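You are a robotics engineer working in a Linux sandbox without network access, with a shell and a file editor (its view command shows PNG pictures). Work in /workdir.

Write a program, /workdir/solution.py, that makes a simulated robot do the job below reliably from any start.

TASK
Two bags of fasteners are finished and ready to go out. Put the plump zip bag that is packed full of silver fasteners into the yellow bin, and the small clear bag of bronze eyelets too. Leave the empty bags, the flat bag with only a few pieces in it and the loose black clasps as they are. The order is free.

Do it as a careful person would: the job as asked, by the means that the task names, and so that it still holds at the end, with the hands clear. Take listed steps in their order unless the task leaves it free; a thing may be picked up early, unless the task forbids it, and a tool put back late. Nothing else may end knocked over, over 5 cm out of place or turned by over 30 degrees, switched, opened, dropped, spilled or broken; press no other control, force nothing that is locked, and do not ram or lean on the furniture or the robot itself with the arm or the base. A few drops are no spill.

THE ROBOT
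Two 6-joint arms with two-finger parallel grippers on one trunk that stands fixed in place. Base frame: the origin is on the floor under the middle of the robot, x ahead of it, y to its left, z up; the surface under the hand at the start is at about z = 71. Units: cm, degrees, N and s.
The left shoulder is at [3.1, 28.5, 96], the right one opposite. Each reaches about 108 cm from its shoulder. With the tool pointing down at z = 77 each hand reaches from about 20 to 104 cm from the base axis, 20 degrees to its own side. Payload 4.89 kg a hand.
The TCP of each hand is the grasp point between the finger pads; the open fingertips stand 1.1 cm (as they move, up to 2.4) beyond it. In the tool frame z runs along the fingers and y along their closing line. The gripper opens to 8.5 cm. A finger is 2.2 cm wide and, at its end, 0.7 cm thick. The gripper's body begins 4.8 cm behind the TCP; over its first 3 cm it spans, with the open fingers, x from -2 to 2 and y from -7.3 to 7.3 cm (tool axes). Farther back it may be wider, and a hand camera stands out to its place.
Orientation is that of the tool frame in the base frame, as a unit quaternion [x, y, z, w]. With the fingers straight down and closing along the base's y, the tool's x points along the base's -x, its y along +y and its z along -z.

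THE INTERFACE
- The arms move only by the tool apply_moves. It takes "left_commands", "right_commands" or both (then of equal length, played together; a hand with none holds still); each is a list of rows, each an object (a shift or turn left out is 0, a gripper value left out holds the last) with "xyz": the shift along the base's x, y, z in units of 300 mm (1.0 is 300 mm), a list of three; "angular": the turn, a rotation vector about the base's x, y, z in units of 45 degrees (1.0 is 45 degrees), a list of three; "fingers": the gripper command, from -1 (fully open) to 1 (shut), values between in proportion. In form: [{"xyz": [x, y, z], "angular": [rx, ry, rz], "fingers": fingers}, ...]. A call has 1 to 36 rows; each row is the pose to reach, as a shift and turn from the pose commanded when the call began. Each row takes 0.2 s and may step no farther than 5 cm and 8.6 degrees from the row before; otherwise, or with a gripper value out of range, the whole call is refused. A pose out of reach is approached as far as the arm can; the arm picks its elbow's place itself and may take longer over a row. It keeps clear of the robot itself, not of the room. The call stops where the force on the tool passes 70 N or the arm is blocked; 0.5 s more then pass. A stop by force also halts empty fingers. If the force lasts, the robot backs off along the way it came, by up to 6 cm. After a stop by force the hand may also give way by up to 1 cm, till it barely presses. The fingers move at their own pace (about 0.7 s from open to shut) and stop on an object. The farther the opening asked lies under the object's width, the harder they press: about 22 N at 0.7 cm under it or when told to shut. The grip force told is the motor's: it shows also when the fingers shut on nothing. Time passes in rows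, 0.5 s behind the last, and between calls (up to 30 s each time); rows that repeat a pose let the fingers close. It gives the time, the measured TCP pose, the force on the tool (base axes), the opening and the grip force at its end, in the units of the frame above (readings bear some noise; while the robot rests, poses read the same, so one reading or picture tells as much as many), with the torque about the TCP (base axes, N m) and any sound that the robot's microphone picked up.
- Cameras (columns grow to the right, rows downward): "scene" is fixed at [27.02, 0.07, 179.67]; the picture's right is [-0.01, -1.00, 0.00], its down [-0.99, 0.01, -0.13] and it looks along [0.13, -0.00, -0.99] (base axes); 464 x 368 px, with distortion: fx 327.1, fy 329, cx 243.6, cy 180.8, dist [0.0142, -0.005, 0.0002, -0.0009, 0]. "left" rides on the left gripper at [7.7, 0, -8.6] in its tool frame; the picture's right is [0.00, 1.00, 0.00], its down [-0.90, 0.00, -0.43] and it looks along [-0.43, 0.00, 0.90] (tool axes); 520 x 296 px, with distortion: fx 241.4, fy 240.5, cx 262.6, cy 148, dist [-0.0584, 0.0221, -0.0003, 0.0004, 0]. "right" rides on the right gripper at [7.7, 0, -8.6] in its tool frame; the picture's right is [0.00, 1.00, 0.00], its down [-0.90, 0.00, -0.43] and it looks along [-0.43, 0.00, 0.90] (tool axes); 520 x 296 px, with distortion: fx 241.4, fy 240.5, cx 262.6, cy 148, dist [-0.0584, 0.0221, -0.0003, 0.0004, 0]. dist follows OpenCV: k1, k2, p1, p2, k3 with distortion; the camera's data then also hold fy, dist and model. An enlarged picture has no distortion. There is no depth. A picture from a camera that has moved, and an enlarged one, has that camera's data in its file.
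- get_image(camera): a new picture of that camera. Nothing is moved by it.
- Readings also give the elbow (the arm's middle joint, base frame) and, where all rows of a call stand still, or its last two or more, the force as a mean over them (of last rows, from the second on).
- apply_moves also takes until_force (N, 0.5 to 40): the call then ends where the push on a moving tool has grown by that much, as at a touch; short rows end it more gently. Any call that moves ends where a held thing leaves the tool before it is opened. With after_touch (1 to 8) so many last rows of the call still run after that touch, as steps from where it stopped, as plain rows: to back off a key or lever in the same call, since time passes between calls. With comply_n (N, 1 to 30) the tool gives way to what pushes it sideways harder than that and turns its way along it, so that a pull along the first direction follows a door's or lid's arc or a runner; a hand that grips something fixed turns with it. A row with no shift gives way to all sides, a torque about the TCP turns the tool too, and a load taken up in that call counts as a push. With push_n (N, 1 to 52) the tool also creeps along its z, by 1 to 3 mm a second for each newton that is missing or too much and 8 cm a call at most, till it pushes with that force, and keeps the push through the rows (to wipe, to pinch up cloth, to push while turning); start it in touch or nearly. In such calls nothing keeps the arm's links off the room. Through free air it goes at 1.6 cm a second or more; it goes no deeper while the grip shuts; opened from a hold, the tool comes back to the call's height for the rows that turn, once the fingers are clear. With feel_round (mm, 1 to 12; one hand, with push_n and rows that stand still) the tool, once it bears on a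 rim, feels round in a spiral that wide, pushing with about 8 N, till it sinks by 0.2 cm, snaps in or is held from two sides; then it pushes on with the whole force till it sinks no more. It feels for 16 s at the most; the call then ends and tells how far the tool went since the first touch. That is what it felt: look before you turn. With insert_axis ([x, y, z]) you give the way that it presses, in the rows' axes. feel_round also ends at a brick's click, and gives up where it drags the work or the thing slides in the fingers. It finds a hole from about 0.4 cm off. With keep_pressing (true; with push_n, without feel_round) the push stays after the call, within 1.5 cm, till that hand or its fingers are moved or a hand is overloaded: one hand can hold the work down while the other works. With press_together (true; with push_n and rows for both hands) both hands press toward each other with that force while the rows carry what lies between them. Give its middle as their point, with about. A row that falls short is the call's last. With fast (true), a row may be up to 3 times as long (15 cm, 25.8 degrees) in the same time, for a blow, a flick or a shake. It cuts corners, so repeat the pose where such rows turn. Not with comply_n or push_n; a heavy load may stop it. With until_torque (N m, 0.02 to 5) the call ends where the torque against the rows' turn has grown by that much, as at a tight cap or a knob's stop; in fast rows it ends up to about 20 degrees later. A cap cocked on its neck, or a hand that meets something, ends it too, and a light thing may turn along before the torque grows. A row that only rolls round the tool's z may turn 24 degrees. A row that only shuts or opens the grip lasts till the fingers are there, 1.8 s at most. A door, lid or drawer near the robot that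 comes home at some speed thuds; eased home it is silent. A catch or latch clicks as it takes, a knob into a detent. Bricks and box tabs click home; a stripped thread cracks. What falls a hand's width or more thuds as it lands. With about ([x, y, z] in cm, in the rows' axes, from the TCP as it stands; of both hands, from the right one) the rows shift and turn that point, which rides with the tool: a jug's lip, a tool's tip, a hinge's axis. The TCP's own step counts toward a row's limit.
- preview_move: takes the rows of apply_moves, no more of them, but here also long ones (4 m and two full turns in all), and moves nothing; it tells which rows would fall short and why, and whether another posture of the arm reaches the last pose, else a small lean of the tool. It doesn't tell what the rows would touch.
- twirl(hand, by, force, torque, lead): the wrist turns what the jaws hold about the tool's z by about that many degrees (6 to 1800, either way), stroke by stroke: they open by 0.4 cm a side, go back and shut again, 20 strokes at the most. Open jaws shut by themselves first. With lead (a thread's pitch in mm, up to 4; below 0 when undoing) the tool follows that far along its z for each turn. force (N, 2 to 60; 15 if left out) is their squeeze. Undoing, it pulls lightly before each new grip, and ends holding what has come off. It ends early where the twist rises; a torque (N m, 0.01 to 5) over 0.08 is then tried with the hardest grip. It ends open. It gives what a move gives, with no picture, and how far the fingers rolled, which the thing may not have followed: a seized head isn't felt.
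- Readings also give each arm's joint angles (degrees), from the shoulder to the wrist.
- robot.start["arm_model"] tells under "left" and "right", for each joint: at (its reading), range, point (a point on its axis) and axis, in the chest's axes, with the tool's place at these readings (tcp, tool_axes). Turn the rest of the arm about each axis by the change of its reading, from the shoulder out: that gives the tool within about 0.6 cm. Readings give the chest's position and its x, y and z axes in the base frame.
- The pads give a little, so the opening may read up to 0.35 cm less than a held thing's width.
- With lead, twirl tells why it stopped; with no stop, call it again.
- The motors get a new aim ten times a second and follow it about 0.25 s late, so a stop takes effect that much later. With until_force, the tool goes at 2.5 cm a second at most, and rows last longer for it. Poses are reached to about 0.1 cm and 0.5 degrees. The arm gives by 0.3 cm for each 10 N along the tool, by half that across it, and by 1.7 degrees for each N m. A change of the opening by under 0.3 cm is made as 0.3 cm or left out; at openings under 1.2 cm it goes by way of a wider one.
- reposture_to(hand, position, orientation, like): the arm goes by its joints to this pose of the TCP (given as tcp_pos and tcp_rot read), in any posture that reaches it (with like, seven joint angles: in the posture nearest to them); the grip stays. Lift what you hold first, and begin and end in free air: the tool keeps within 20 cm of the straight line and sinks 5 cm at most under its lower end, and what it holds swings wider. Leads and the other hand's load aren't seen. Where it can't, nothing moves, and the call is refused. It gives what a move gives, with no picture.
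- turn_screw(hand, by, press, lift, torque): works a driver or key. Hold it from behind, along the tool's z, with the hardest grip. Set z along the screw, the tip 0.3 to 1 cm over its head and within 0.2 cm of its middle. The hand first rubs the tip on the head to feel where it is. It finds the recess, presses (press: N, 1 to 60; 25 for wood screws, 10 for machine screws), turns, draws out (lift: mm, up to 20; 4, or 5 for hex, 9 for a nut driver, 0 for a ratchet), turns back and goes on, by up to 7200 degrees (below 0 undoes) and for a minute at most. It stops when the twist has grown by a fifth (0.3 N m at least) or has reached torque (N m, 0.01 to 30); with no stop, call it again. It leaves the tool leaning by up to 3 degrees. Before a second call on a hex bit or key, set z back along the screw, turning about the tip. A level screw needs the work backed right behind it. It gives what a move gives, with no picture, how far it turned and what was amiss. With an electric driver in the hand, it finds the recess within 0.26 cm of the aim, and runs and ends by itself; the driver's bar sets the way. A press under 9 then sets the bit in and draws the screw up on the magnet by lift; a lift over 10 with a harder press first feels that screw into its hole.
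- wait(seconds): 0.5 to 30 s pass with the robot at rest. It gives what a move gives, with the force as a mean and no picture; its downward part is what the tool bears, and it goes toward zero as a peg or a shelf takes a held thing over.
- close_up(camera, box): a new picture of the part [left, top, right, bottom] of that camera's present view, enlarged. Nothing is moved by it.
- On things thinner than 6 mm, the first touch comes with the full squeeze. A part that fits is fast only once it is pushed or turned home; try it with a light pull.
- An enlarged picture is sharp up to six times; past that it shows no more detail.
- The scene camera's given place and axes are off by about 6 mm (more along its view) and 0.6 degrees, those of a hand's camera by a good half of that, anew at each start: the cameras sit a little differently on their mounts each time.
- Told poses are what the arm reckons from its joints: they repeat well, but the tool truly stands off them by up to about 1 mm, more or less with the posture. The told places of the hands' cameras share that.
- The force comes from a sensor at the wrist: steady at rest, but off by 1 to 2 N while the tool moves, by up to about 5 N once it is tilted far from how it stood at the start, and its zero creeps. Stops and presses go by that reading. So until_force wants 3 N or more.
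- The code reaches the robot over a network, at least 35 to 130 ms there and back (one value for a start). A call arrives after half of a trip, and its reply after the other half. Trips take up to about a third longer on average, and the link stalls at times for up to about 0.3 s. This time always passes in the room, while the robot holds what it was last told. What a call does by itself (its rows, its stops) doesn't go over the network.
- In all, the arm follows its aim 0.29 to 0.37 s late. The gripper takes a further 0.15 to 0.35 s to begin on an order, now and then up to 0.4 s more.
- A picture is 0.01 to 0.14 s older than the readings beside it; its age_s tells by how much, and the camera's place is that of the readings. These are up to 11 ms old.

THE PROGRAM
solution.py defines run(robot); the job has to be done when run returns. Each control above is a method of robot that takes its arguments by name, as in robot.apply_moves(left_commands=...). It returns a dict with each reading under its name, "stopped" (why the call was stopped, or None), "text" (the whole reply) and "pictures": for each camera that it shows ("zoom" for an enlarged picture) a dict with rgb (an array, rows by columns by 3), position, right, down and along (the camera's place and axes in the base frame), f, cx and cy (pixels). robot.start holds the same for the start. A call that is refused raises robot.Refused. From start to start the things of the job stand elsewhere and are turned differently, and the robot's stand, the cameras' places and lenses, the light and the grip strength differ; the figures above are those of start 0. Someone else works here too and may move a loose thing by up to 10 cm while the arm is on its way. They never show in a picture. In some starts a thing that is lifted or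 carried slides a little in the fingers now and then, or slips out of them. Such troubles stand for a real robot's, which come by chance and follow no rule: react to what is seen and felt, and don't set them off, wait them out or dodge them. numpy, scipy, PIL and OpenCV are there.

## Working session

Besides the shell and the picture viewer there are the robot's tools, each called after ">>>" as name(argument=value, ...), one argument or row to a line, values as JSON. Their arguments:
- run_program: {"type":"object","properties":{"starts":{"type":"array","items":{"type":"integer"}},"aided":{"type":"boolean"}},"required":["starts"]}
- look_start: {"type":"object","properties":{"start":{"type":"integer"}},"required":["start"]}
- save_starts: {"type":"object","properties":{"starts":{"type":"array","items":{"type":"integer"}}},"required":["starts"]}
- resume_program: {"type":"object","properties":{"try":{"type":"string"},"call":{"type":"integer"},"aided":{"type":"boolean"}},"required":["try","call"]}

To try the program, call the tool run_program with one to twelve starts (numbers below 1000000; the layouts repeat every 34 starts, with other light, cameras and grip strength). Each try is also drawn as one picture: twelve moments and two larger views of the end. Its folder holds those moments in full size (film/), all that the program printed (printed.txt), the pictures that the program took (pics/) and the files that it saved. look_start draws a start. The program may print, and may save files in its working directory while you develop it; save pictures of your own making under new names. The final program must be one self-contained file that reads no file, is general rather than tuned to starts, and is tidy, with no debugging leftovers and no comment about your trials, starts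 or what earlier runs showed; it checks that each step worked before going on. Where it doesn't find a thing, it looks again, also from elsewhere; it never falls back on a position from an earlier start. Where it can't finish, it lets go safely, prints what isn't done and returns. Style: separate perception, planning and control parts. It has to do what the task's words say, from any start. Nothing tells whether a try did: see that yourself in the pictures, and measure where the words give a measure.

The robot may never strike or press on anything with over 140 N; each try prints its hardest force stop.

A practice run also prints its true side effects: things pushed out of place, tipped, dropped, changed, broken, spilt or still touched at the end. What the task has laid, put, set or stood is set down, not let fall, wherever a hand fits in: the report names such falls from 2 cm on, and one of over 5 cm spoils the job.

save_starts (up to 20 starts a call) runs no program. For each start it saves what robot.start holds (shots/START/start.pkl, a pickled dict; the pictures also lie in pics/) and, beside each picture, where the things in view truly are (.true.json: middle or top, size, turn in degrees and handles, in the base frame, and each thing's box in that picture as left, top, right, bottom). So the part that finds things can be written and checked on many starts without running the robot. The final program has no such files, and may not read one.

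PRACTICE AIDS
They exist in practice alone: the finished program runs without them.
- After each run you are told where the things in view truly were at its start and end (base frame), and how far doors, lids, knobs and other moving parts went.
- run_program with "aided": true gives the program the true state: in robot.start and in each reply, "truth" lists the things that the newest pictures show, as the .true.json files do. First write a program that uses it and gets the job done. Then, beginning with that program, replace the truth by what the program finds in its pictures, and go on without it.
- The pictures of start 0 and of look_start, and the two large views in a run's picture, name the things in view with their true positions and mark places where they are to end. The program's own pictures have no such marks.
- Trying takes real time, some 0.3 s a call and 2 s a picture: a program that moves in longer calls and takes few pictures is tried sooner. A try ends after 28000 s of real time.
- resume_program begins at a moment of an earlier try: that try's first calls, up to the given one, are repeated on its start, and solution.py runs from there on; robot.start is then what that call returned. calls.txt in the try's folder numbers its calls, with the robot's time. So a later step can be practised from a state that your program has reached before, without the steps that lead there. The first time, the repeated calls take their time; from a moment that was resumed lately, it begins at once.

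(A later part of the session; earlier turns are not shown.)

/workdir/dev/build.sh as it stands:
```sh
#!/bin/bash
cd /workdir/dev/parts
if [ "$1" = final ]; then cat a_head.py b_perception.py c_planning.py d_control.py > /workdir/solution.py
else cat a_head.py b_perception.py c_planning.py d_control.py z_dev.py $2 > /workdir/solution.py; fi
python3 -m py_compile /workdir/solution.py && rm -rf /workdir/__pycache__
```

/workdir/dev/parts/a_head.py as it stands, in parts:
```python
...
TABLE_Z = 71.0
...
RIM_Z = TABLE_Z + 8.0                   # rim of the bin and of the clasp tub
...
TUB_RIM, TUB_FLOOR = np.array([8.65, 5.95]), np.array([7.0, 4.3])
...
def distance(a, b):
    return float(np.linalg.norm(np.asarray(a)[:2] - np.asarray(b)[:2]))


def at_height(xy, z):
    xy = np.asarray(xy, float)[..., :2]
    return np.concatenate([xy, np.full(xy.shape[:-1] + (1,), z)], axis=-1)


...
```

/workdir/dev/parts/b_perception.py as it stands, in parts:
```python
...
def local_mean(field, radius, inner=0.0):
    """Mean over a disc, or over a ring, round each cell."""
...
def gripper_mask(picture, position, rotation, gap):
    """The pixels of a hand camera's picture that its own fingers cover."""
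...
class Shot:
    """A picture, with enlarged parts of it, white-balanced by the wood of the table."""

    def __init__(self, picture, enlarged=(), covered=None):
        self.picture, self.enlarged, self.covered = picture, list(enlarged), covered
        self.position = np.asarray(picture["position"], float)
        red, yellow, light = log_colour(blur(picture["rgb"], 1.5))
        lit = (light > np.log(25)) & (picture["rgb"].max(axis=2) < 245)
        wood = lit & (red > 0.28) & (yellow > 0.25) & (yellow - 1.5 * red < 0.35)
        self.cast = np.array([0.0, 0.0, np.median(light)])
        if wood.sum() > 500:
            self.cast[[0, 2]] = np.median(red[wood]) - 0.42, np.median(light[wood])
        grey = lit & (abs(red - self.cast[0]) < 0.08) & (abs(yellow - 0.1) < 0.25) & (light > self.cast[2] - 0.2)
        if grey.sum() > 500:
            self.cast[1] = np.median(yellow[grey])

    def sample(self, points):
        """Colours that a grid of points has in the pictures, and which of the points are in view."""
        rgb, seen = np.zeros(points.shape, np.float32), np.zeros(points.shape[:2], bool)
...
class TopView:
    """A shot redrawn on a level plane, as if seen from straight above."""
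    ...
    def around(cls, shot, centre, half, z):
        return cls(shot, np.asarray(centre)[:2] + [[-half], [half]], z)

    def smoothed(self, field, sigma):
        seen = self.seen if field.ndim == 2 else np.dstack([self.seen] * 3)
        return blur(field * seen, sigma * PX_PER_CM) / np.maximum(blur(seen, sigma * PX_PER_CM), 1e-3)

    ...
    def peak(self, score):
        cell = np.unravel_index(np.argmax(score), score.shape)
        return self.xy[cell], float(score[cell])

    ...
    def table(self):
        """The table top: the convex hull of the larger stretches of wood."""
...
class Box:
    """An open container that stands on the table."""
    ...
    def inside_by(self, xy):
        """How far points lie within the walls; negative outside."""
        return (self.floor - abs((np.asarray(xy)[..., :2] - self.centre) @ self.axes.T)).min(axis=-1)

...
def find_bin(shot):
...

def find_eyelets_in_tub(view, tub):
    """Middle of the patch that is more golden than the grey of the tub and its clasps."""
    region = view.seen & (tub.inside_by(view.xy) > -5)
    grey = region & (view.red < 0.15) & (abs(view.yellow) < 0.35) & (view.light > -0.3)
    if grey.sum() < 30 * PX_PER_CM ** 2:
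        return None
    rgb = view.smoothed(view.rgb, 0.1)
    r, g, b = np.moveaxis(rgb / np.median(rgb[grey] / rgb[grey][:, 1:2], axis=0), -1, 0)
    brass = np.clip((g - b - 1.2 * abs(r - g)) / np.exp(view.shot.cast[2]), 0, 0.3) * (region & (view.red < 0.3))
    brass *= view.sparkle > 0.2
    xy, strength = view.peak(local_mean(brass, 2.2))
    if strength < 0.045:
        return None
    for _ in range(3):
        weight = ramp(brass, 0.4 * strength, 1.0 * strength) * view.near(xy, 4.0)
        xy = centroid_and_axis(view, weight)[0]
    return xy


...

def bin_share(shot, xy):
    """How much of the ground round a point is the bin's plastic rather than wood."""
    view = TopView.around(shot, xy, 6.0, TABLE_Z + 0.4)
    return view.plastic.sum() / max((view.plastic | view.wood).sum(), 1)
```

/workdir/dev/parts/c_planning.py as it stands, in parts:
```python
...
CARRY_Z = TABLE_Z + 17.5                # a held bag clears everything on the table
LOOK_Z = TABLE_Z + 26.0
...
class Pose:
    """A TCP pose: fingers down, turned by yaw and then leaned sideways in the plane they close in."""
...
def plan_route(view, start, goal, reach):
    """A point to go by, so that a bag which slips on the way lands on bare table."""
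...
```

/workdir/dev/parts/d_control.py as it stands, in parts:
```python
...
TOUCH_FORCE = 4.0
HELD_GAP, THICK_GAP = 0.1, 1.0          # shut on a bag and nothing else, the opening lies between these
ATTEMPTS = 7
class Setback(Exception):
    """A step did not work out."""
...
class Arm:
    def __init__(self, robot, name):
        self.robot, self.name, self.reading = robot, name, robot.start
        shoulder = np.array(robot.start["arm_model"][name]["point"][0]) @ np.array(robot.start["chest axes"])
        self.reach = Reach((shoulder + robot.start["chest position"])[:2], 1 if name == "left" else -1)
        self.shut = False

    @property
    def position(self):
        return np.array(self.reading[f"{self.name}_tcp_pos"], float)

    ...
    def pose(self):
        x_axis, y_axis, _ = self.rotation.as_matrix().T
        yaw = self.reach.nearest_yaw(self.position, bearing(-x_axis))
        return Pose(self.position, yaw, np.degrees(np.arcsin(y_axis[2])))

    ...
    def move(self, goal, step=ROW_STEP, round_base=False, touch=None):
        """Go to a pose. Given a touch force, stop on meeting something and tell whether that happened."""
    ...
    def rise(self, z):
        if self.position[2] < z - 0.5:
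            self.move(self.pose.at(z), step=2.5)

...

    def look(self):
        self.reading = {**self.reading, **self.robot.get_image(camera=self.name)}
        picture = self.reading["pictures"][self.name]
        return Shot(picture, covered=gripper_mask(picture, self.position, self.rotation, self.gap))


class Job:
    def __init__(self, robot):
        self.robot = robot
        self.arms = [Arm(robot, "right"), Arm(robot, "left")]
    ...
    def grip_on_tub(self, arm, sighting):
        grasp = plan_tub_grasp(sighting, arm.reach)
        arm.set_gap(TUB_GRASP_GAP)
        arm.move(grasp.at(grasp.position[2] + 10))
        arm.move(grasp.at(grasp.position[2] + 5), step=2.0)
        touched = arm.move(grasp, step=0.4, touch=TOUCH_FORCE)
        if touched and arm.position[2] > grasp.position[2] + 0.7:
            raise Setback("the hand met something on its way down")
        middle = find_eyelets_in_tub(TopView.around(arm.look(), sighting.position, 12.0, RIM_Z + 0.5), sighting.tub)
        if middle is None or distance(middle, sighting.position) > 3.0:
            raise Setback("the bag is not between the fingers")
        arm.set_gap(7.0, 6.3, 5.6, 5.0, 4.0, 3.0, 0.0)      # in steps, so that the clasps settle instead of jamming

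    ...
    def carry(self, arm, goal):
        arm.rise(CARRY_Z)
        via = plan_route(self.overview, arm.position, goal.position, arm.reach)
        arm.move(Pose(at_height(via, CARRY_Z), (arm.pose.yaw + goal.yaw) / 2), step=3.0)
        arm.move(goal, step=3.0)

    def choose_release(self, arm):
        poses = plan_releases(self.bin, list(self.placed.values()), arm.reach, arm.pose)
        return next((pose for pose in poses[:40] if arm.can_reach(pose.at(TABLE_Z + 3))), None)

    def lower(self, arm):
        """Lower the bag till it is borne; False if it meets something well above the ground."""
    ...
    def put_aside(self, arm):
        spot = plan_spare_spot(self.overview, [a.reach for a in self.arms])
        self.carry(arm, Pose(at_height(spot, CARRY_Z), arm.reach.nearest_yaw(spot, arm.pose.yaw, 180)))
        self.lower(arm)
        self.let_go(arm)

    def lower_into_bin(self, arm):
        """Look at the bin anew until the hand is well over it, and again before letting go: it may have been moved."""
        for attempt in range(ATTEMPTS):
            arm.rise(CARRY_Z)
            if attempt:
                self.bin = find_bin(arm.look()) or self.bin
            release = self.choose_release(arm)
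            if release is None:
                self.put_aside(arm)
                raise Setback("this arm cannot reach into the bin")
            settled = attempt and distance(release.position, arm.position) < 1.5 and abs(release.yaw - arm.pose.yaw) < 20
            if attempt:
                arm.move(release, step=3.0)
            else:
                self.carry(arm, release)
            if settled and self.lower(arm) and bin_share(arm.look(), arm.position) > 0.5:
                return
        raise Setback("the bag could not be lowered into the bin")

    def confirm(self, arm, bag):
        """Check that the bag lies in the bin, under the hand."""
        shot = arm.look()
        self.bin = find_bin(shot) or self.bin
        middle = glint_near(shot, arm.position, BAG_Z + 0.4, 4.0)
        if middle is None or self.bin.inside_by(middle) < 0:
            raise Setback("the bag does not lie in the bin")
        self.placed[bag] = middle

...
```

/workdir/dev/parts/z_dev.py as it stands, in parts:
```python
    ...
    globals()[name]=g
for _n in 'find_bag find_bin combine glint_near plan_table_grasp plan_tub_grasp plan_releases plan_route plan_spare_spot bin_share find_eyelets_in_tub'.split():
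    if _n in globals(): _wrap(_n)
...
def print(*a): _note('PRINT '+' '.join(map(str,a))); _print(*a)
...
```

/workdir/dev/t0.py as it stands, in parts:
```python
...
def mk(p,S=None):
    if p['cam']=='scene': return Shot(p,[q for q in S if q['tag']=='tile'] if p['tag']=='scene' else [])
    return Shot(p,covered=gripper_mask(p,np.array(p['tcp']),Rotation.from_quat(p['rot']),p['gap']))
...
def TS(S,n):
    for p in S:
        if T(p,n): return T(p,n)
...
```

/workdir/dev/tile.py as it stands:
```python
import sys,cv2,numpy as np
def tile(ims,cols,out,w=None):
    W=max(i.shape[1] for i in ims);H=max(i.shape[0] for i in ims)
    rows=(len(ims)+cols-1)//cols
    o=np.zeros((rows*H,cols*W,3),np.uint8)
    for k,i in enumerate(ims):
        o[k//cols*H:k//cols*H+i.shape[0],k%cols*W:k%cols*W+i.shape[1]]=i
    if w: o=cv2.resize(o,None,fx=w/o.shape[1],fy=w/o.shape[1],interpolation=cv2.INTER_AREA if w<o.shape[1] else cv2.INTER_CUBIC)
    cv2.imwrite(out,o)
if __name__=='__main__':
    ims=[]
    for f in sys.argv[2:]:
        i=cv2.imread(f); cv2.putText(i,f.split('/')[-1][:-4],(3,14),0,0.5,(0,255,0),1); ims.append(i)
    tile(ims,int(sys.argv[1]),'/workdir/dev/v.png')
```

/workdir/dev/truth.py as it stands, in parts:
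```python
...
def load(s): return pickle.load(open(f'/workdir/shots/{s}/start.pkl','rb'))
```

```bash
cd /workdir/runs; for s in 100 104 109 112 120 122; do echo "== $s"; grep -n "bin_share" 016_start$s/log.txt | awk '{printf "%s ",$NF}'; echo; grep -B1 -A1 "find_eyelets_in_tub" 016_start$s/log.txt | grep -B2 "between" | cut -c1-150 | head -12; done; grep -n -B12 -A6 "slipped" 016_start122/log.txt | cut -c1-220; grep -c TEXT 016_*/log.txt; grep -h TEXT 016_*/log.txt | head -3 | cut -c1-400
```

```text
== 100
0.76 0.75 
== 104
0.13 0.11 0.13 0.08 0.14 0.15 0.12 0.14 0.19 0.22 0.19 0.18 0.28 0.22 0.25 0.22 0.21 0.23 0.17 0.23 0.15 0.21 0.07 0.07 0.06 0.07 0.14 0.15 
336 pic right
   find_eyelets_in_tub -> None
PRINT Setback: the bag is not between the fingers
--
362 pic right
   find_eyelets_in_tub -> None
PRINT Setback: the bag is not between the fingers
--
388 pic right
   find_eyelets_in_tub -> None
PRINT Setback: the bag is not between the fingers
--
== 109
1.00 0.89 
== 112
0.64 0.48 0.45 0.46 0.45 0.48 
71 pic right
   find_eyelets_in_tub -> None
PRINT Setback: the bag is not between the fingers
--
97 pic right
   find_eyelets_in_tub -> None
PRINT Setback: the bag is not between the fingers
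--
123 pic right
   find_eyelets_in_tub -> None
PRINT Setback: the bag is not between the fingers
--
== 120
0.86 0.86 
== 122
0.39 0.40 0.40 0.37 0.39 0.35 0.34 0.33 0.31 0.31 0.32 0.34 0.35 0.34 0.37 0.35 0.39 0.36 0.37 0.35 0.35 0.35 0.33 0.37 0.37 0.35 0.29 0.31 0.38 0.47 0.47 0.49 0.44 0.49 0.48 0.48 0.53 
378-313 t484 r [24.6, 27.3, 75.8] F[0.8, 0.8, 2.9] g0.15  as was asked; the commanded pose now lies on the row's line, as far along as the tool got <snap [25.4, 26.9, 72.3] >
379-314 t485 r [24.4, 27.1, 75.9] F[0.5, 0.6, 2.6] g0.15 
380-315 pic right
381-   bin_share -> 0.38
382-316 t487 r [24.2, 26.8, 88.4] F[-0.3, 0.6, 0.6] g0.15  <snap [25.0, 26.5, 83.7] >
383-317 pic right
384-   find_bin -> Box([22.0, 29.2] 135.20 0.35)
385-   plan_releases -> [Pose([24.5, 27.2, 88.5] 0.20 0.00) Pose([24.5, 27.6, 88.5] 45.20 0.00)]
386-319 t488 r [24.6, 27.2, 88.5] F[-0.8, 0.7, 0.4] g0.15  <snap [25.0, 26.9, 83.8] >
387-320 t494 r [24.6, 27.4, 76.5] F[0.9, 1.2, 2.1] g0.15  <snap [25.0, 26.6, 72.6] >
388-321 t496 r [24.6, 27.4, 75.9] F[0.6, 0.9, 3.5] g0.11  as was asked; the commanded pose now lies on the row's line, as far along as the tool got <snap [25.0, 26.5, 72.3] >
389-322 t496 r [24.5, 27.1, 76.0] F[1.1, 1.3, 2.7] g0.07 
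390:PRINT The bag of silver fasteners slipped out over the bin.
391-323 t499 r [24.5, 27.1, 75.9] F[-0.2, 1.1, 0.5] g5.55  <snap [23.7, 26.5, 72.3] >
392-324 t500 r [24.5, 27.0, 80.9] F[0.2, 0.7, 0.2] g5.55 
393-325 t502 r [24.4, 26.8, 94.0] F[1.0, 0.5, -0.4] g5.55 
394-326 pic right
395-   find_bin -> Box([22.0, 29.1] 133.80 0.44)
396-   glint_near -> [23.2, 27.5]
016_start100/log.txt:0
016_start104/log.txt:0
016_start109/log.txt:0
016_start112/log.txt:0
016_start120/log.txt:0
016_start122/log.txt:0
```

```bash
cd /workdir/dev; cat > v14.py <<'EOF'
from t0 import *
import sys
ims=[]
for s in (100,104,109,112,120,122):
    S=pickle.load(open(f'../runs/016_start{s}/shots.pkl','rb'))
    a=[p for p in S if p['tag']=='hand' and p['tcp'][2]<78 and p['gap']<2]
    b=[p for p in S if p['tag']=='hand' and 78<p['tcp'][2]<84 and p['gap']>7]
    for p in a[:1]+a[-1:]+b[:1]:
        im=p['rgb'][...,::-1].copy(); sh=mk(p)
        cv2.putText(im,f"{s} {p['n']} share {bin_share(sh,np.array(p['tcp'])):.2f} cast {np.round(sh.cast,2)}",(3,14),0,.5,(0,255,0),1); ims.append(im)
tile(ims,3,'v.png')
EOF
python3 v14.py
```

```text
(no output)
```

View /workdir/dev/v.png

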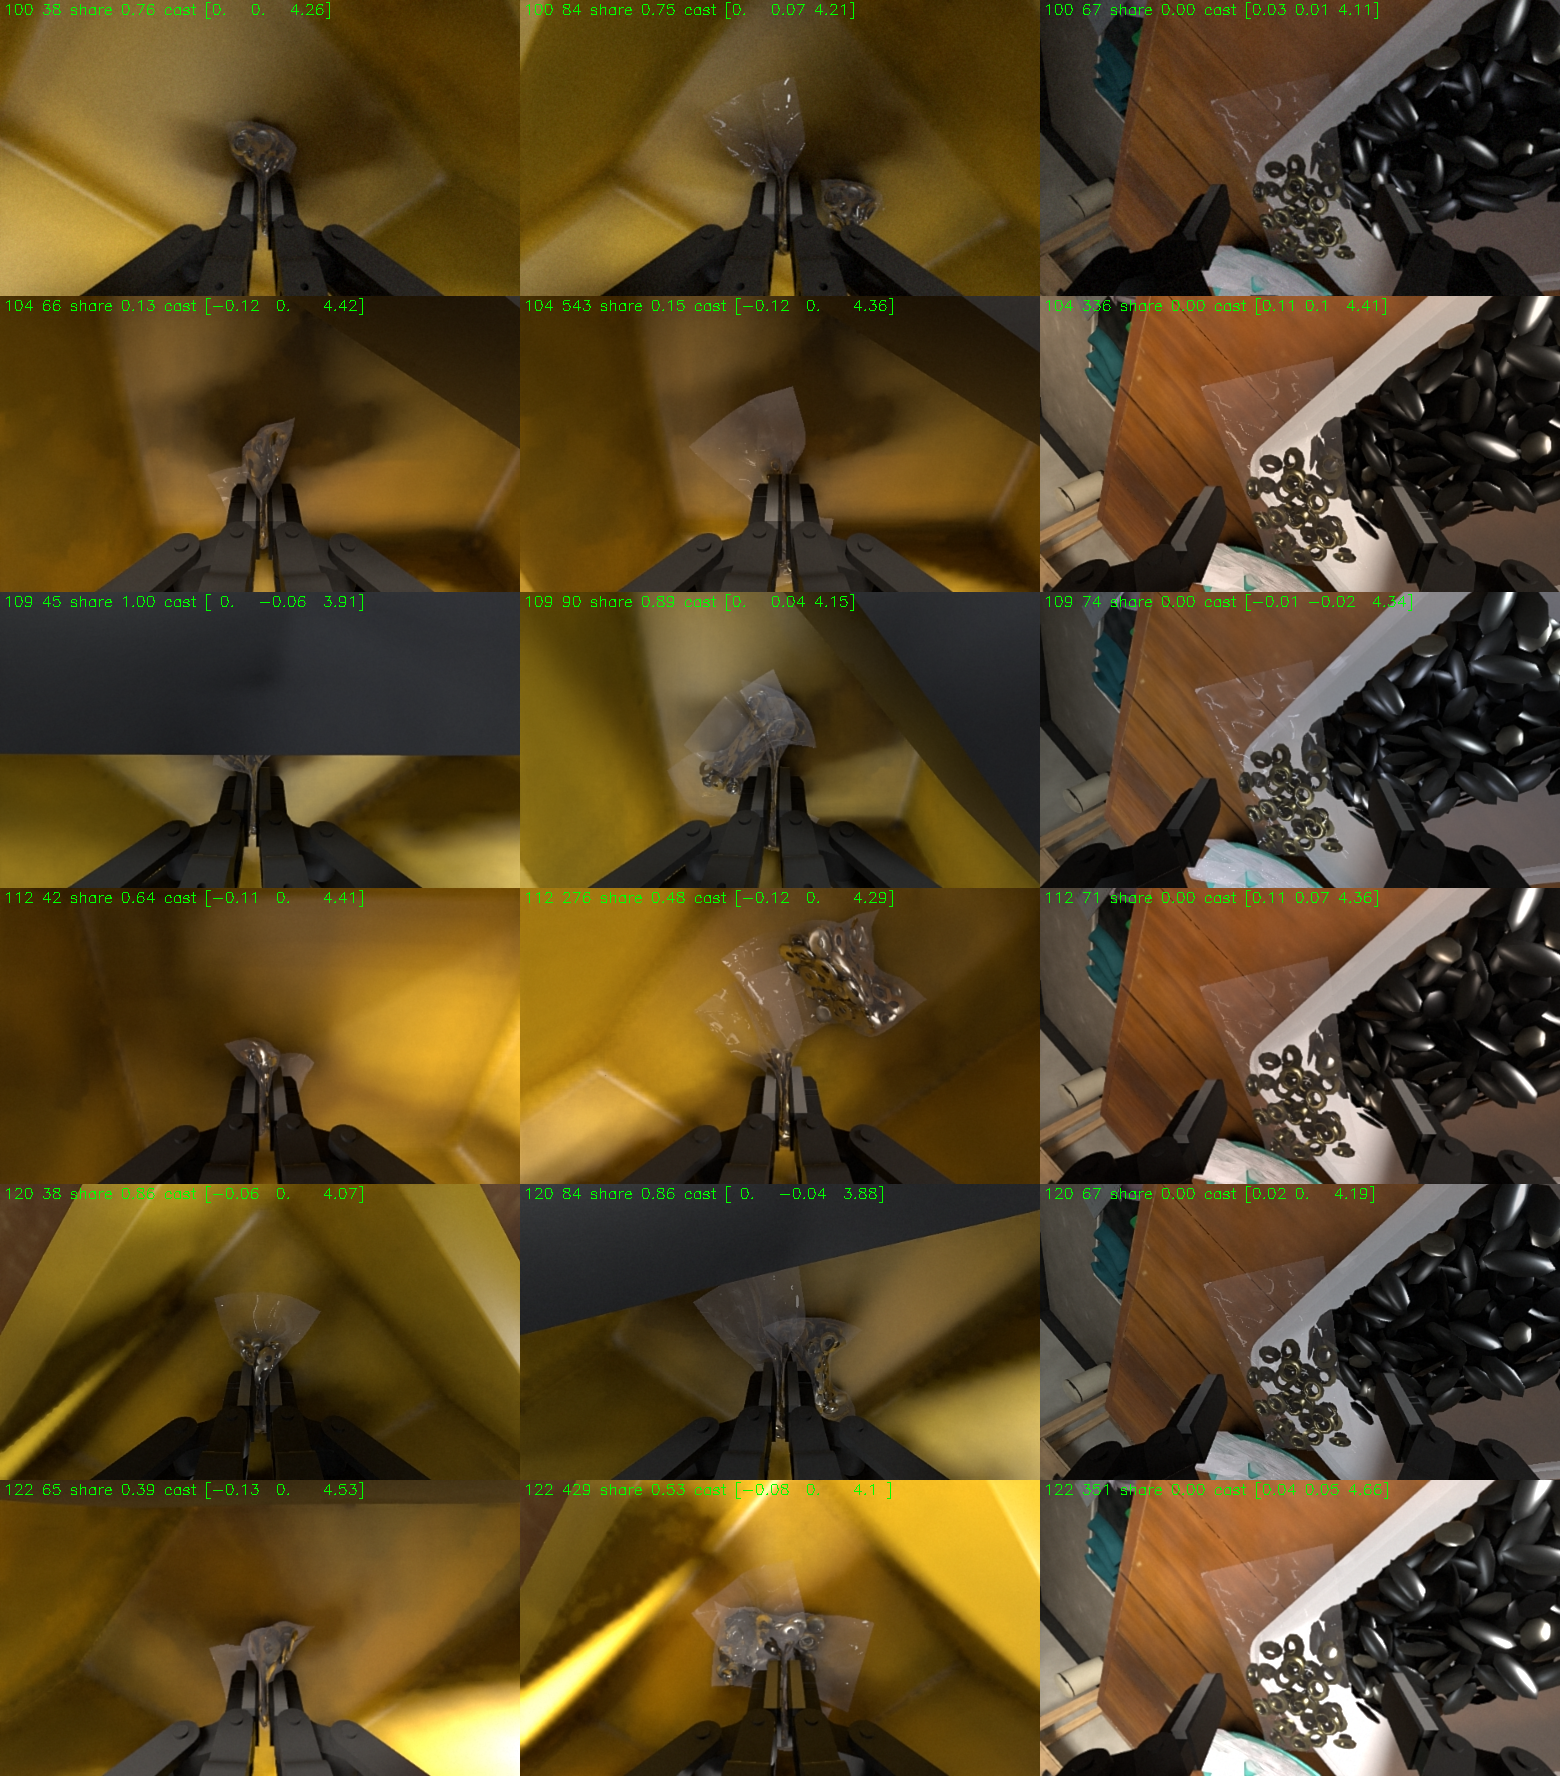

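```bash
cd /workdir/runs; cat 01[46]_*/log.txt | grep -o " g0\.[0-9]*" | sort | uniq -c | sort -k2 | head -30 | awk '{printf "%s:%s ",$2,$1}'; echo; cd ../dev; cat > v15.py <<'EOF'
from t0 import *
def strength(view,tub):
    region = view.seen & (tub.inside_by(view.xy) > -5)
    grey = region & (view.red < 0.15) & (abs(view.yellow) < 0.35) & (view.light > -0.3)
    rgb = view.smoothed(view.rgb, 0.1)
    r, g, b = np.moveaxis(rgb / np.median(rgb[grey] / rgb[grey][:, 1:2], axis=0), -1, 0)
    brass = np.clip((g - b - 1.2 * abs(r - g)) / np.exp(view.shot.cast[2]), 0, 0.3) * (region & (view.red < 0.3))
    brass *= view.sparkle > 0.2
    return grey.sum()/36,view.peak(local_mean(brass, 2.2))
for d in sorted(glob.glob('../runs/01[46]_*')):
    S=pickle.load(open(d+'/shots.pkl','rb')); t=TS(S,'clasp tub')
    if t is None: continue
    tub=Box(np.array(t['centre'][:2]),t['yaw']-90,TUB_RIM,TUB_FLOOR); c=tub.centre+[6.1,2.7]
    H=[p for p in S if p['tag']=='hand']
    b=[p for p in H if 78<p['tcp'][2]<84 and p['gap']>7]
    hi=[p for p in H if p['tcp'][2]>95 and distance(p['tcp'],c)<4]
    for p in b[:1]+hi[:2]:
        sh=mk(p); g,(xy,s)=strength(TopView.around(sh,c,12,RIM_Z+.5),tub)
        print(d[8:],round(p['tcp'][2]),'grey %.0f s %.3f'%(g,s),np.round(xy-c,1),np.round(sh.cast,2))
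    cast=mk(H[1]).cast
    for p in [p for p in H if p['tcp'][2]<78][:3]:
        sh=mk(p); sh.cast[:2]=cast[:2]; v=TopView.around(sh,p['tcp'],6,71.4); m=v.seen&(v.yellow>0.3)
        print('    low','bin' if p['gap']<2 else 'table',np.round(np.percentile(v.gold[m],[10,50,90]),2),round(m.mean(),2))
EOF
python3 v15.py
```

```text
g0.0:16 g0.07:1 g0.11:1 g0.12:1 g0.15:128 g0.18:30 g0.2:15 g0.22:38 g0.23:2 g0.24:29 g0.25:2 g0.27:7 g0.28:26 g0.29:9 g0.3:27 g0.32:46 g0.33:15 g0.36:61 g0.37:26 g0.39:2 g0.4:4 g0.41:48 g0.43:3 g0.44:70 g0.47:12 g0.48:20 g0.5:4 g0.51:10 g0.57:18 g0.6:2 
014_start100 81 grey 54 s 0.067 [-0.8  1.2] [ 0.01 -0.    4.12]
014_start100 97 grey 145 s 0.181 [0.  0.2] [0.02 0.03 4.16]
014_start100 97 grey 109 s 0.179 [0.  0.2] [ 0.03 -0.02  4.1 ]
    low table [-0.09  0.05  0.16] 0.57
014_start107 81 grey 73 s 0.058 [ 0.7 -3.2] [-0.03 -0.02  4.09]
    low table [-0.13  0.04  0.13] 0.57
014_start109 81 grey 54 s 0.062 [-1.3  0.8] [-0.03 -0.03  4.45]
014_start109 98 grey 135 s 0.180 [-0.5  0.3] [-0.02 -0.01  4.35]
014_start109 97 grey 120 s 0.176 [0. 0.] [-0.01 -0.05  4.33]
    low table [-0.17 -0.1   0.02] 0.5
    low table [-0.17 -0.1   0.  ] 0.65
    low table [-0.16 -0.07  0.02] 0.72
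014_start112 81 grey 71 s 0.068 [-0.5  1.2] [0.12 0.07 4.01]
014_start112 97 grey 149 s 0.146 [-0.2  0.5] [0.11 0.07 4.2 ]
014_start112 97 grey 112 s 0.115 [0.  0.2] [0.11 0.05 4.32]
    low table [-0.27 -0.18 -0.1 ] 0.36
    low table [-0.28 -0.17 -0.06] 0.27
    low table [0.08 0.24 0.57] 0.77
014_start119 81 grey 64 s 0.067 [-0.8  1.8] [0.08 0.04 4.32]
014_start119 97 grey 146 s 0.151 [0.2 0.7] [0.07 0.05 4.34]
014_start119 97 grey 126 s 0.150 [-0.5  0. ] [0.07 0.03 4.4 ]
    low table [-0.04  0.06  0.15] 0.57
016_start100 81 grey 75 s 0.093 [-0.2  0.8] [0.03 0.01 4.11]
016_start100 97 grey 144 s 0.185 [0.2 0.2] [0.02 0.03 4.08]
016_start100 97 grey 109 s 0.178 [0.2 0.2] [ 0.02 -0.02  4.19]
    low table [-0.09  0.05  0.16] 0.58
    low bin [0.33 0.49 1.02] 0.57
    low bin [0.17 0.53 0.98] 0.56
016_start104 81 grey 78 s 0.044 [-0.2  1.3] [0.11 0.1  4.41]
016_start104 98 grey 147 s 0.140 [0.  0.5] [0.11 0.11 4.28]
016_start104 97 grey 105 s 0.117 [0.2 0.3] [0.11 0.09 4.42]
    low table [0.05 0.15 0.22] 0.74
    low table [0.03 0.13 0.23] 0.57
    low bin [0.34 0.55 0.82] 0.58
016_start109 81 grey 84 s 0.093 [0.2 1. ] [-0.01 -0.02  4.34]
016_start109 97 grey 136 s 0.178 [-0.5  0.3] [-0.02 -0.01  4.4 ]
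016_start109 97 grey 117 s 0.176 [0.2 0. ] [-0.01 -0.05  4.36]
    low table [-0.17 -0.1   0.02] 0.49
    low bin [0.15 0.3  0.38] 0.17
    low bin [0.15 0.44 0.76] 0.46
016_start112 81 grey 80 s 0.043 [-0.5 -0. ] [0.11 0.07 4.36]
016_start112 97 grey 151 s 0.151 [-0.2  0.3] [0.11 0.07 4.14]
016_start112 97 grey 108 s 0.111 [0.2 0.2] [0.12 0.05 4.27]
    low table [-0.32 -0.18 -0.08] 0.46
    low bin [0.4  0.8  1.23] 0.59
    low bin [0.22 0.92 1.3 ] 0.44
016_start120 81 grey 79 s 0.069 [0.  1.3] [0.02 0.   4.19]
016_start120 98 grey 141 s 0.151 [-0.3  0.5] [0.02 0.01 4.17]
016_start120 97 grey 106 s 0.140 [0.3 0.3] [ 0.02 -0.01  4.22]
    low table [-0.11 -0.07  0.03] 0.52
    low bin [0.34 1.19 1.6 ] 0.54
    low bin [0.23 0.32 0.59] 0.35
016_start122 81 grey 81 s 0.053 [0.2 1.8] [0.04 0.05 4.66]
016_start122 98 grey 151 s 0.156 [0.  0.3] [0.03 0.05 4.48]
016_start122 97 grey 112 s 0.132 [0.2 0.2] [0.05 0.02 4.43]
    low table [-0.05  0.06  0.2 ] 0.78
    low table [-0.    0.11  0.23] 0.55
    low bin [0.37 0.65 1.39] 0.54
```

```bash
cd /workdir/dev/parts; python3 - <<'EOF'
s=open('b_perception.py').read()
s=s.replace('''    """A picture, with enlarged parts of it, white-balanced by the wood of the table."""

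    def __init__(self, picture, enlarged=(), covered=None):''','''    """A picture, with enlarged parts of it, white-balanced by the wood of the table or by a known tint."""

    def __init__(self, picture, enlarged=(), covered=None, tint=None):''')
s=s.replace('''            self.cast[1] = np.median(yellow[grey])
''','''            self.cast[1] = np.median(yellow[grey])
        if tint is not None:
            self.cast[:2] = tint
''')
s=s.replace("def find_eyelets_in_tub(view, tub):","def find_eyelets_in_tub(view, tub, least=0.045):")
s=s.replace("    if strength < 0.045:\n","    if strength < least:\n")
a=s.index("def bin_share")
s=s[:a]+'''def eyelets_near(shot, sighting):
    """Whether the eyelets still lie where they were seen. The hand shades them, so a faint gleam will do."""
    view = TopView.around(shot, sighting.position, 12.0, RIM_Z + 0.5)
    middle = find_eyelets_in_tub(view, sighting.tub, least=0.02)
    return middle is not None and distance(middle, sighting.position) < 4.0


def bin_floor_near(shot, xy):
    """Whether the ground round a point has the bin's yellow rather than the wood's brown."""
    view = TopView.around(shot, xy, 6.0, TABLE_Z + 0.4)
    gold = view.gold[view.seen & (view.yellow > 0.3)]
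    return gold.size > 0 and np.median(gold) > 0.22
'''
open('b_perception.py','w').write(s)
s=open('d_control.py').read()
s=s.replace("HELD_GAP, THICK_GAP = 0.1, 1.0          #","HELD_GAP, THICK_GAP = 0.055, 1.0        #")
s=s.replace('''        self.shut = False

''','''        self.shut = False
        self.tint = None

''')
s=s.replace('''    def look(self):
        self.reading = {**self.reading, **self.robot.get_image(camera=self.name)}
        picture = self.reading["pictures"][self.name]
        return Shot(picture, covered=gripper_mask(picture, self.position, self.rotation, self.gap))
''','''    def look(self):
        """A shot of the hand's camera. Low ones show too little wood, and keep the tint of the last high one."""
        self.reading = {**self.reading, **self.robot.get_image(camera=self.name)}
        picture = self.reading["pictures"][self.name]
        shot = Shot(picture, covered=gripper_mask(picture, self.position, self.rotation, self.gap),
                    tint=self.tint if self.position[2] < LOOK_Z - 2 else None)
        self.tint = shot.cast[:2]
        return shot
''')
s=s.replace('''        middle = find_eyelets_in_tub(TopView.around(arm.look(), sighting.position, 12.0, RIM_Z + 0.5), sighting.tub)
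        if middle is None or distance(middle, sighting.position) > 3.0:
''','''        if not eyelets_near(arm.look(), sighting):
''')
a=s.index("    def lower_into_bin"); b=s.index("    def confirm")
s=s[:a]+'''    def hover_over_bin(self, arm):
        """Look at the bin anew after each move, till the hand stands over the place to let go."""
        for moves in range(ATTEMPTS):
            release = self.choose_release(arm)
            if release is None:
                self.put_aside(arm)
                raise Setback("this arm cannot reach into the bin")
            if moves and distance(release.position, arm.position) < 1.5 and abs(release.yaw - arm.pose.yaw) < 20:
                return arm.move(release, step=3.0)
            self.carry(arm, release)
            self.bin = find_bin(arm.look()) or self.bin
        raise Setback("the hand found no steady place over the bin")

    def lower_into_bin(self, arm):
        """The bin may be moved while the hand goes down: in doubt, rise and see whether it was."""
        doubted = None
        for _ in range(ATTEMPTS):
            self.hover_over_bin(arm)
            unmoved = doubted is not None and distance(doubted, self.bin.centre) < 1.5
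            if self.lower(arm):
                if unmoved or bin_floor_near(arm.look(), arm.position):
                    return
                doubted = self.bin.centre
        raise Setback("the bag could not be lowered into the bin")

'''+s[b:]
s=s.replace('''        arm.rise(CARRY_Z)
        via = plan_route(self.overview, arm.position, goal.position, arm.reach)
        arm.move(Pose(at_height(via, CARRY_Z), (arm.pose.yaw + goal.yaw) / 2), step=3.0)
''','''        arm.rise(CARRY_Z)
        if distance(arm.position, goal.position) > 12:
            via = plan_route(self.overview, arm.position, goal.position, arm.reach)
            arm.move(Pose(at_height(via, CARRY_Z), (arm.pose.yaw + goal.yaw) / 2), step=3.0)
''')
s=s.replace('''        for moves in range(ATTEMPTS):
            release = self.choose_release(arm)
''','''        arm.rise(CARRY_Z)
        for moves in range(ATTEMPTS):
            release = self.choose_release(arm)
''')
open('d_control.py','w').write(s)
EOF
sed -i 's/ bin_share find_eyelets_in_tub/ bin_floor_near eyelets_near/' z_dev.py; ../build.sh
```

```text
(no output)
```

>>> run_program(
  starts=[104,112,122,137,141,145,149,153],
  aided=true,
)

```text
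start 104: the program ran to its end; ended at 187 s after 104 calls; force stops 0; side effects: none; picture: runs/017_start104/film.png
truly, at the start (base frame, cm): filled snap bag middle [61.8, 21.8, 71.9], turned -113.0 degrees; dispatch bin top [19.9, 26.0, 71.3], turned 26.0 degrees; bronze eyelet bag middle [74.6, -18.8, 79.6], turned -170.0 degrees; dispatch bin middle [19.8, 26.0, 74.9], turned 26.0 degrees; bright brass button middle [41.2, 31.4, 71.3], turned -165.0 degrees; flat antique brass button middle [40.4, 33.2, 71.3], turned 135.0 degrees; dark-faced brass button middle [40.7, 35.1, 71.3], turned -145.0 degrees; flat antique brass button middle [39.1, 36.6, 71.3], turned 175.0 degrees; dished antique brass button middle [42.6, 34.1, 71.3], turned 155.0 degrees; bright brass button middle [41.2, 37.3, 71.3], turned -125.0 degrees; pearl-faced button middle [43.2, 36.1, 71.3], turned -105.0 degrees; small button middle [46.7, 42.8, 71.2], turned 135.0 degrees; navy thread cone middle [54.0, -13.8, 76.6], turned 135.0 degrees; stray snap socket middle [52.9, 33.1, 71.2], turned 135.0 degrees; small button middle [46.6, 44.5, 71.2], turned 166.0 degrees; small button middle [45.8, 45.8, 71.2], turned -163.0 degrees
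truly, at the end (base frame, cm): filled snap bag middle [24.5, 23.6, 72.2]; dispatch bin top [19.9, 26.0, 71.3], turned 26.0 degrees; bronze eyelet bag middle [21.2, 28.9, 72.3]
The bag of silver fasteners is in the bin.
The bag of bronze eyelets is in the bin.

start 112: the program ran to its end; ended at 178 s after 103 calls; force stops 0; side effects: none; picture: runs/017_start112/film.png
truly, at the start (base frame, cm): filled snap bag middle [51.1, -10.9, 71.9], turned -60.0 degrees; dispatch bin top [33.5, 26.4, 71.4], turned 136.0 degrees; bronze eyelet bag middle [78.1, -22.3, 79.6], turned -170.0 degrees; navy thread cone middle [57.5, -17.3, 76.6], turned 135.0 degrees; clasp tub middle [71.6, -23.1, 75.0], turned 130.0 degrees; stray snap socket middle [56.4, 29.5, 71.2], turned 135.0 degrees; snap tray middle [69.7, 33.0, 73.5], turned 132.0 degrees; dished antique brass button middle [48.3, 31.0, 71.3], turned 162.0 degrees; snap stud middle [74.1, 27.8, 71.6], turned 55.0 degrees; snap socket middle [73.7, 29.1, 71.6], turned 95.0 degrees; part-filled zip bag middle [74.4, 28.0, 71.6]; snap socket middle [75.2, 27.0, 71.6], turned 15.0 degrees; snap socket middle [75.2, 28.5, 71.6], turned -65.0 degrees; snap stud middle [74.7, 29.8, 71.6], turned -25.0 degrees; pearl-faced button middle [47.0, 33.1, 71.3], turned -102.0 degrees; snap stud middle [76.3, 27.8, 71.6], turned -105.0 degrees
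truly, at the end (base frame, cm): filled snap bag middle [33.9, 24.0, 72.3]; dispatch bin top [33.5, 26.4, 71.4], turned 136.0 degrees; bronze eyelet bag middle [36.0, 28.9, 72.4]
The bag of silver fasteners is in the bin.
The bag of bronze eyelets is in the bin.

start 122: the program ran to its end; ended at 178 s after 103 calls; force stops 0; side effects: none; picture: runs/017_start122/film.png
truly, at the start (base frame, cm): filled snap bag middle [57.5, 21.5, 71.9], turned -100.0 degrees; dispatch bin top [21.3, 29.0, 71.3], turned 46.0 degrees; bronze eyelet bag middle [74.6, -11.7, 79.6], turned -170.0 degrees; dispatch bin middle [21.3, 29.0, 74.9], turned 46.0 degrees; bright brass button middle [41.2, 38.5, 71.3], turned -165.0 degrees; flat antique brass button middle [40.4, 40.3, 71.3], turned 135.0 degrees; dark-faced brass button middle [40.7, 42.2, 71.3], turned -145.0 degrees; dished antique brass button middle [42.6, 41.2, 71.3], turned 155.0 degrees; flat antique brass button middle [39.1, 43.7, 71.3], turned 175.0 degrees; bright brass button middle [41.2, 44.3, 71.3], turned -125.0 degrees; pearl-faced button middle [43.2, 43.2, 71.3], turned -105.0 degrees; stray snap socket middle [52.9, 40.1, 71.2], turned 135.0 degrees; small button middle [46.7, 49.9, 71.2], turned 135.0 degrees; navy thread cone middle [54.0, -6.7, 76.6], turned 135.0 degrees; small button middle [48.1, 50.3, 71.2], turned -132.0 degrees; small button middle [49.5, 49.6, 71.2], turned -101.0 degrees
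truly, at the end (base frame, cm): filled snap bag middle [24.7, 29.9, 72.0]; dispatch bin top [21.3, 29.0, 71.3], turned 46.0 degrees; bronze eyelet bag middle [24.6, 28.4, 72.9]
The bag of silver fasteners is in the bin.
The bag of bronze eyelets is in the bin.

start 137: the program ran to its end; ended at 183 s after 107 calls; force stops 0; side effects: none; picture: runs/017_start137/film.png
truly, at the start (base frame, cm): filled snap bag middle [50.8, 26.7, 71.9], turned -58.0 degrees; dispatch bin top [34.2, 12.6, 71.4], turned 31.0 degrees; bronze eyelet bag middle [78.1, -15.2, 79.6], turned -170.0 degrees; navy thread cone middle [57.5, -10.2, 76.6], turned 135.0 degrees; clasp tub middle [71.6, -16.0, 75.0], turned 130.0 degrees; stray snap socket middle [56.4, 36.6, 71.2], turned 135.0 degrees; dished antique brass button middle [46.1, 37.7, 71.3], turned 155.0 degrees; bright brass button middle [44.7, 35.0, 71.3], turned -165.0 degrees; pearl-faced button middle [46.8, 39.7, 71.3], turned -105.0 degrees; flat antique brass button middle [43.9, 36.7, 71.3], turned 135.0 degrees; dark-faced brass button middle [44.2, 38.6, 71.3], turned -145.0 degrees; bright brass button middle [44.8, 40.8, 71.3], turned -125.0 degrees; flat antique brass button middle [42.6, 40.1, 71.3], turned 175.0 degrees; small button middle [53.0, 46.1, 71.2], turned -101.0 degrees; small button middle [50.2, 46.4, 71.2], turned 135.0 degrees; small button middle [51.7, 46.8, 71.2], turned -132.0 degrees
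truly, at the end (base frame, cm): filled snap bag middle [34.2, 15.9, 72.3]; dispatch bin top [34.2, 12.6, 71.4], turned 32.0 degrees; bronze eyelet bag middle [35.4, 9.1, 72.5]
The bag of silver fasteners is in the bin.
The bag of bronze eyelets is in the bin.

start 141: the program ran to its end; ended at 171 s after 98 calls; force stops 0; side effects: none; picture: runs/017_start141/film.png
truly, at the start (base frame, cm): filled snap bag middle [56.6, -22.3, 71.9], turned 33.0 degrees; dispatch bin top [39.4, 6.6, 71.4], turned -33.0 degrees; bronze eyelet bag middle [44.5, -66.0, 79.6], turned 145.0 degrees; navy thread cone middle [33.5, -47.9, 76.6], turned 90.0 degrees; clasp tub middle [39.3, -61.9, 75.0], turned 85.0 degrees; bright brass button middle [56.4, -6.9, 71.3], turned 150.0 degrees; dispatch bin middle [39.4, 6.6, 75.0], turned -33.0 degrees; flat antique brass button middle [57.0, -5.0, 71.3], turned 90.0 degrees; dark-faced brass button middle [58.6, -3.9, 71.3], turned 170.0 degrees; dished antique brass button middle [59.3, -5.9, 71.3], turned 110.0 degrees; flat antique brass button middle [58.5, -1.7, 71.3], turned 130.0 degrees; bright brass button middle [60.5, -2.8, 71.3], turned -170.0 degrees; pearl-faced button middle [61.1, -5.0, 71.3], turned -150.0 degrees; empty zip bag middle [60.7, -57.8, 73.5]; small button middle [68.3, -2.7, 71.2], turned 90.0 degrees; empty zip bag middle [61.6, -58.9, 73.3]
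truly, at the end (base frame, cm): filled snap bag middle [38.0, 4.9, 72.4]; dispatch bin top [39.4, 6.6, 71.4], turned -33.0 degrees; bronze eyelet bag middle [41.0, 8.8, 72.6]
The bag of silver fasteners is in the bin.
The bag of bronze eyelets is in the bin.

start 145: the program ran to its end; ended at 164 s after 99 calls; force stops 0; side effects: none; picture: runs/017_start145/film.png
truly, at the start (base frame, cm): filled snap bag middle [64.0, 22.3, 71.9], turned 51.0 degrees; dispatch bin top [34.6, 12.3, 71.4], turned -40.0 degrees; bronze eyelet bag middle [78.1, -22.3, 79.6], turned -170.0 degrees; navy thread cone middle [57.5, -17.3, 76.6], turned 135.0 degrees; stray snap socket middle [56.4, 29.5, 71.2], turned 135.0 degrees; dished antique brass button middle [46.1, 30.6, 71.3], turned 155.0 degrees; pearl-faced button middle [46.8, 32.6, 71.3], turned -105.0 degrees; bright brass button middle [44.7, 27.9, 71.3], turned -165.0 degrees; flat antique brass button middle [43.9, 29.7, 71.3], turned 135.0 degrees; dark-faced brass button middle [44.2, 31.6, 71.3], turned -145.0 degrees; bright brass button middle [44.8, 33.7, 71.3], turned -125.0 degrees; small button middle [53.0, 39.0, 71.2], turned -101.0 degrees; flat antique brass button middle [42.6, 33.1, 71.3], turned 175.0 degrees; small button middle [50.2, 39.3, 71.2], turned 135.0 degrees; small button middle [51.7, 39.7, 71.2], turned -132.0 degrees; small button middle [52.9, 40.5, 71.2], turned -70.0 degrees
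truly, at the end (base frame, cm): filled snap bag middle [36.5, 15.7, 72.3]; dispatch bin top [34.6, 12.3, 71.4], turned -40.0 degrees; bronze eyelet bag middle [33.5, 9.4, 72.4]
The bag of silver fasteners is in the bin.
The bag of bronze eyelets is in the bin.

start 149: the program ran to its end; ended at 196 s after 101 calls; force stops 0; side effects: none; picture: runs/017_start149/film.png
truly, at the start (base frame, cm): filled snap bag middle [62.3, 16.5, 71.9], turned 1.0 degrees; dispatch bin top [32.2, 19.7, 71.4], turned -116.0 degrees; bronze eyelet bag middle [74.6, -18.8, 79.6], turned -170.0 degrees; clasp tub middle [68.0, -19.6, 75.0], turned 130.0 degrees; navy thread cone middle [54.0, -13.8, 76.6], turned 135.0 degrees; stray snap socket middle [52.9, 33.1, 71.2], turned 135.0 degrees; snap tray middle [66.2, 36.5, 73.5], turned 132.0 degrees; dished antique brass button middle [42.6, 34.1, 71.3], turned 155.0 degrees; pearl-faced button middle [43.2, 36.2, 71.3], turned -105.0 degrees; bright brass button middle [41.2, 31.4, 71.3], turned -165.0 degrees; small button middle [49.5, 42.5, 71.2], turned -101.0 degrees; snap socket middle [70.1, 32.6, 71.6], turned 95.0 degrees; snap stud middle [70.6, 31.3, 71.6], turned 55.0 degrees; flat antique brass button middle [40.4, 33.2, 71.3], turned 135.0 degrees; part-filled zip bag middle [70.8, 31.5, 71.6]; small button middle [48.1, 43.3, 71.2], turned -132.0 degrees
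truly, at the end (base frame, cm): filled snap bag middle [35.0, 18.4, 72.4]; dispatch bin top [32.2, 19.7, 71.4], turned -116.0 degrees; bronze eyelet bag middle [30.0, 21.1, 72.7]
The bag of silver fasteners is in the bin.
The bag of bronze eyelets is in the bin.

start 153: the program ran to its end; ended at 186 s after 99 calls; force stops 0; side effects: none; picture: runs/017_start153/film.png
truly, at the start (base frame, cm): filled snap bag middle [61.7, 29.2, 71.9], turned -101.0 degrees; dispatch bin top [30.5, 27.0, 71.4], turned -85.0 degrees; bronze eyelet bag middle [78.1, -15.2, 79.6], turned -170.0 degrees; navy thread cone middle [57.5, -10.2, 76.6], turned 135.0 degrees; small button middle [53.0, 46.1, 71.2], turned -101.0 degrees; small button middle [51.7, 46.8, 71.2], turned -132.0 degrees; small button middle [52.9, 47.5, 71.2], turned -70.0 degrees; small button middle [50.2, 46.4, 71.2], turned 135.0 degrees; small button middle [51.5, 48.5, 71.2], turned -39.0 degrees; small button middle [53.0, 49.1, 71.2], turned 85.0 degrees; small button middle [50.2, 48.0, 71.2], turned 166.0 degrees; small button middle [51.7, 49.9, 71.2], turned 23.0 degrees; small button middle [49.4, 49.4, 71.2], turned -163.0 degrees; small button middle [53.0, 50.8, 71.2], turned 147.0 degrees; small button middle [50.3, 50.4, 71.2], turned -8.0 degrees; small button middle [51.3, 51.5, 71.2], turned 54.0 degrees
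truly, at the end (base frame, cm): filled snap bag middle [34.0, 26.8, 72.3]; dispatch bin top [30.5, 27.0, 71.4], turned -85.0 degrees; bronze eyelet bag middle [27.5, 26.9, 72.5]
The bag of silver fasteners is in the bin.
The bag of bronze eyelets is in the bin.
```

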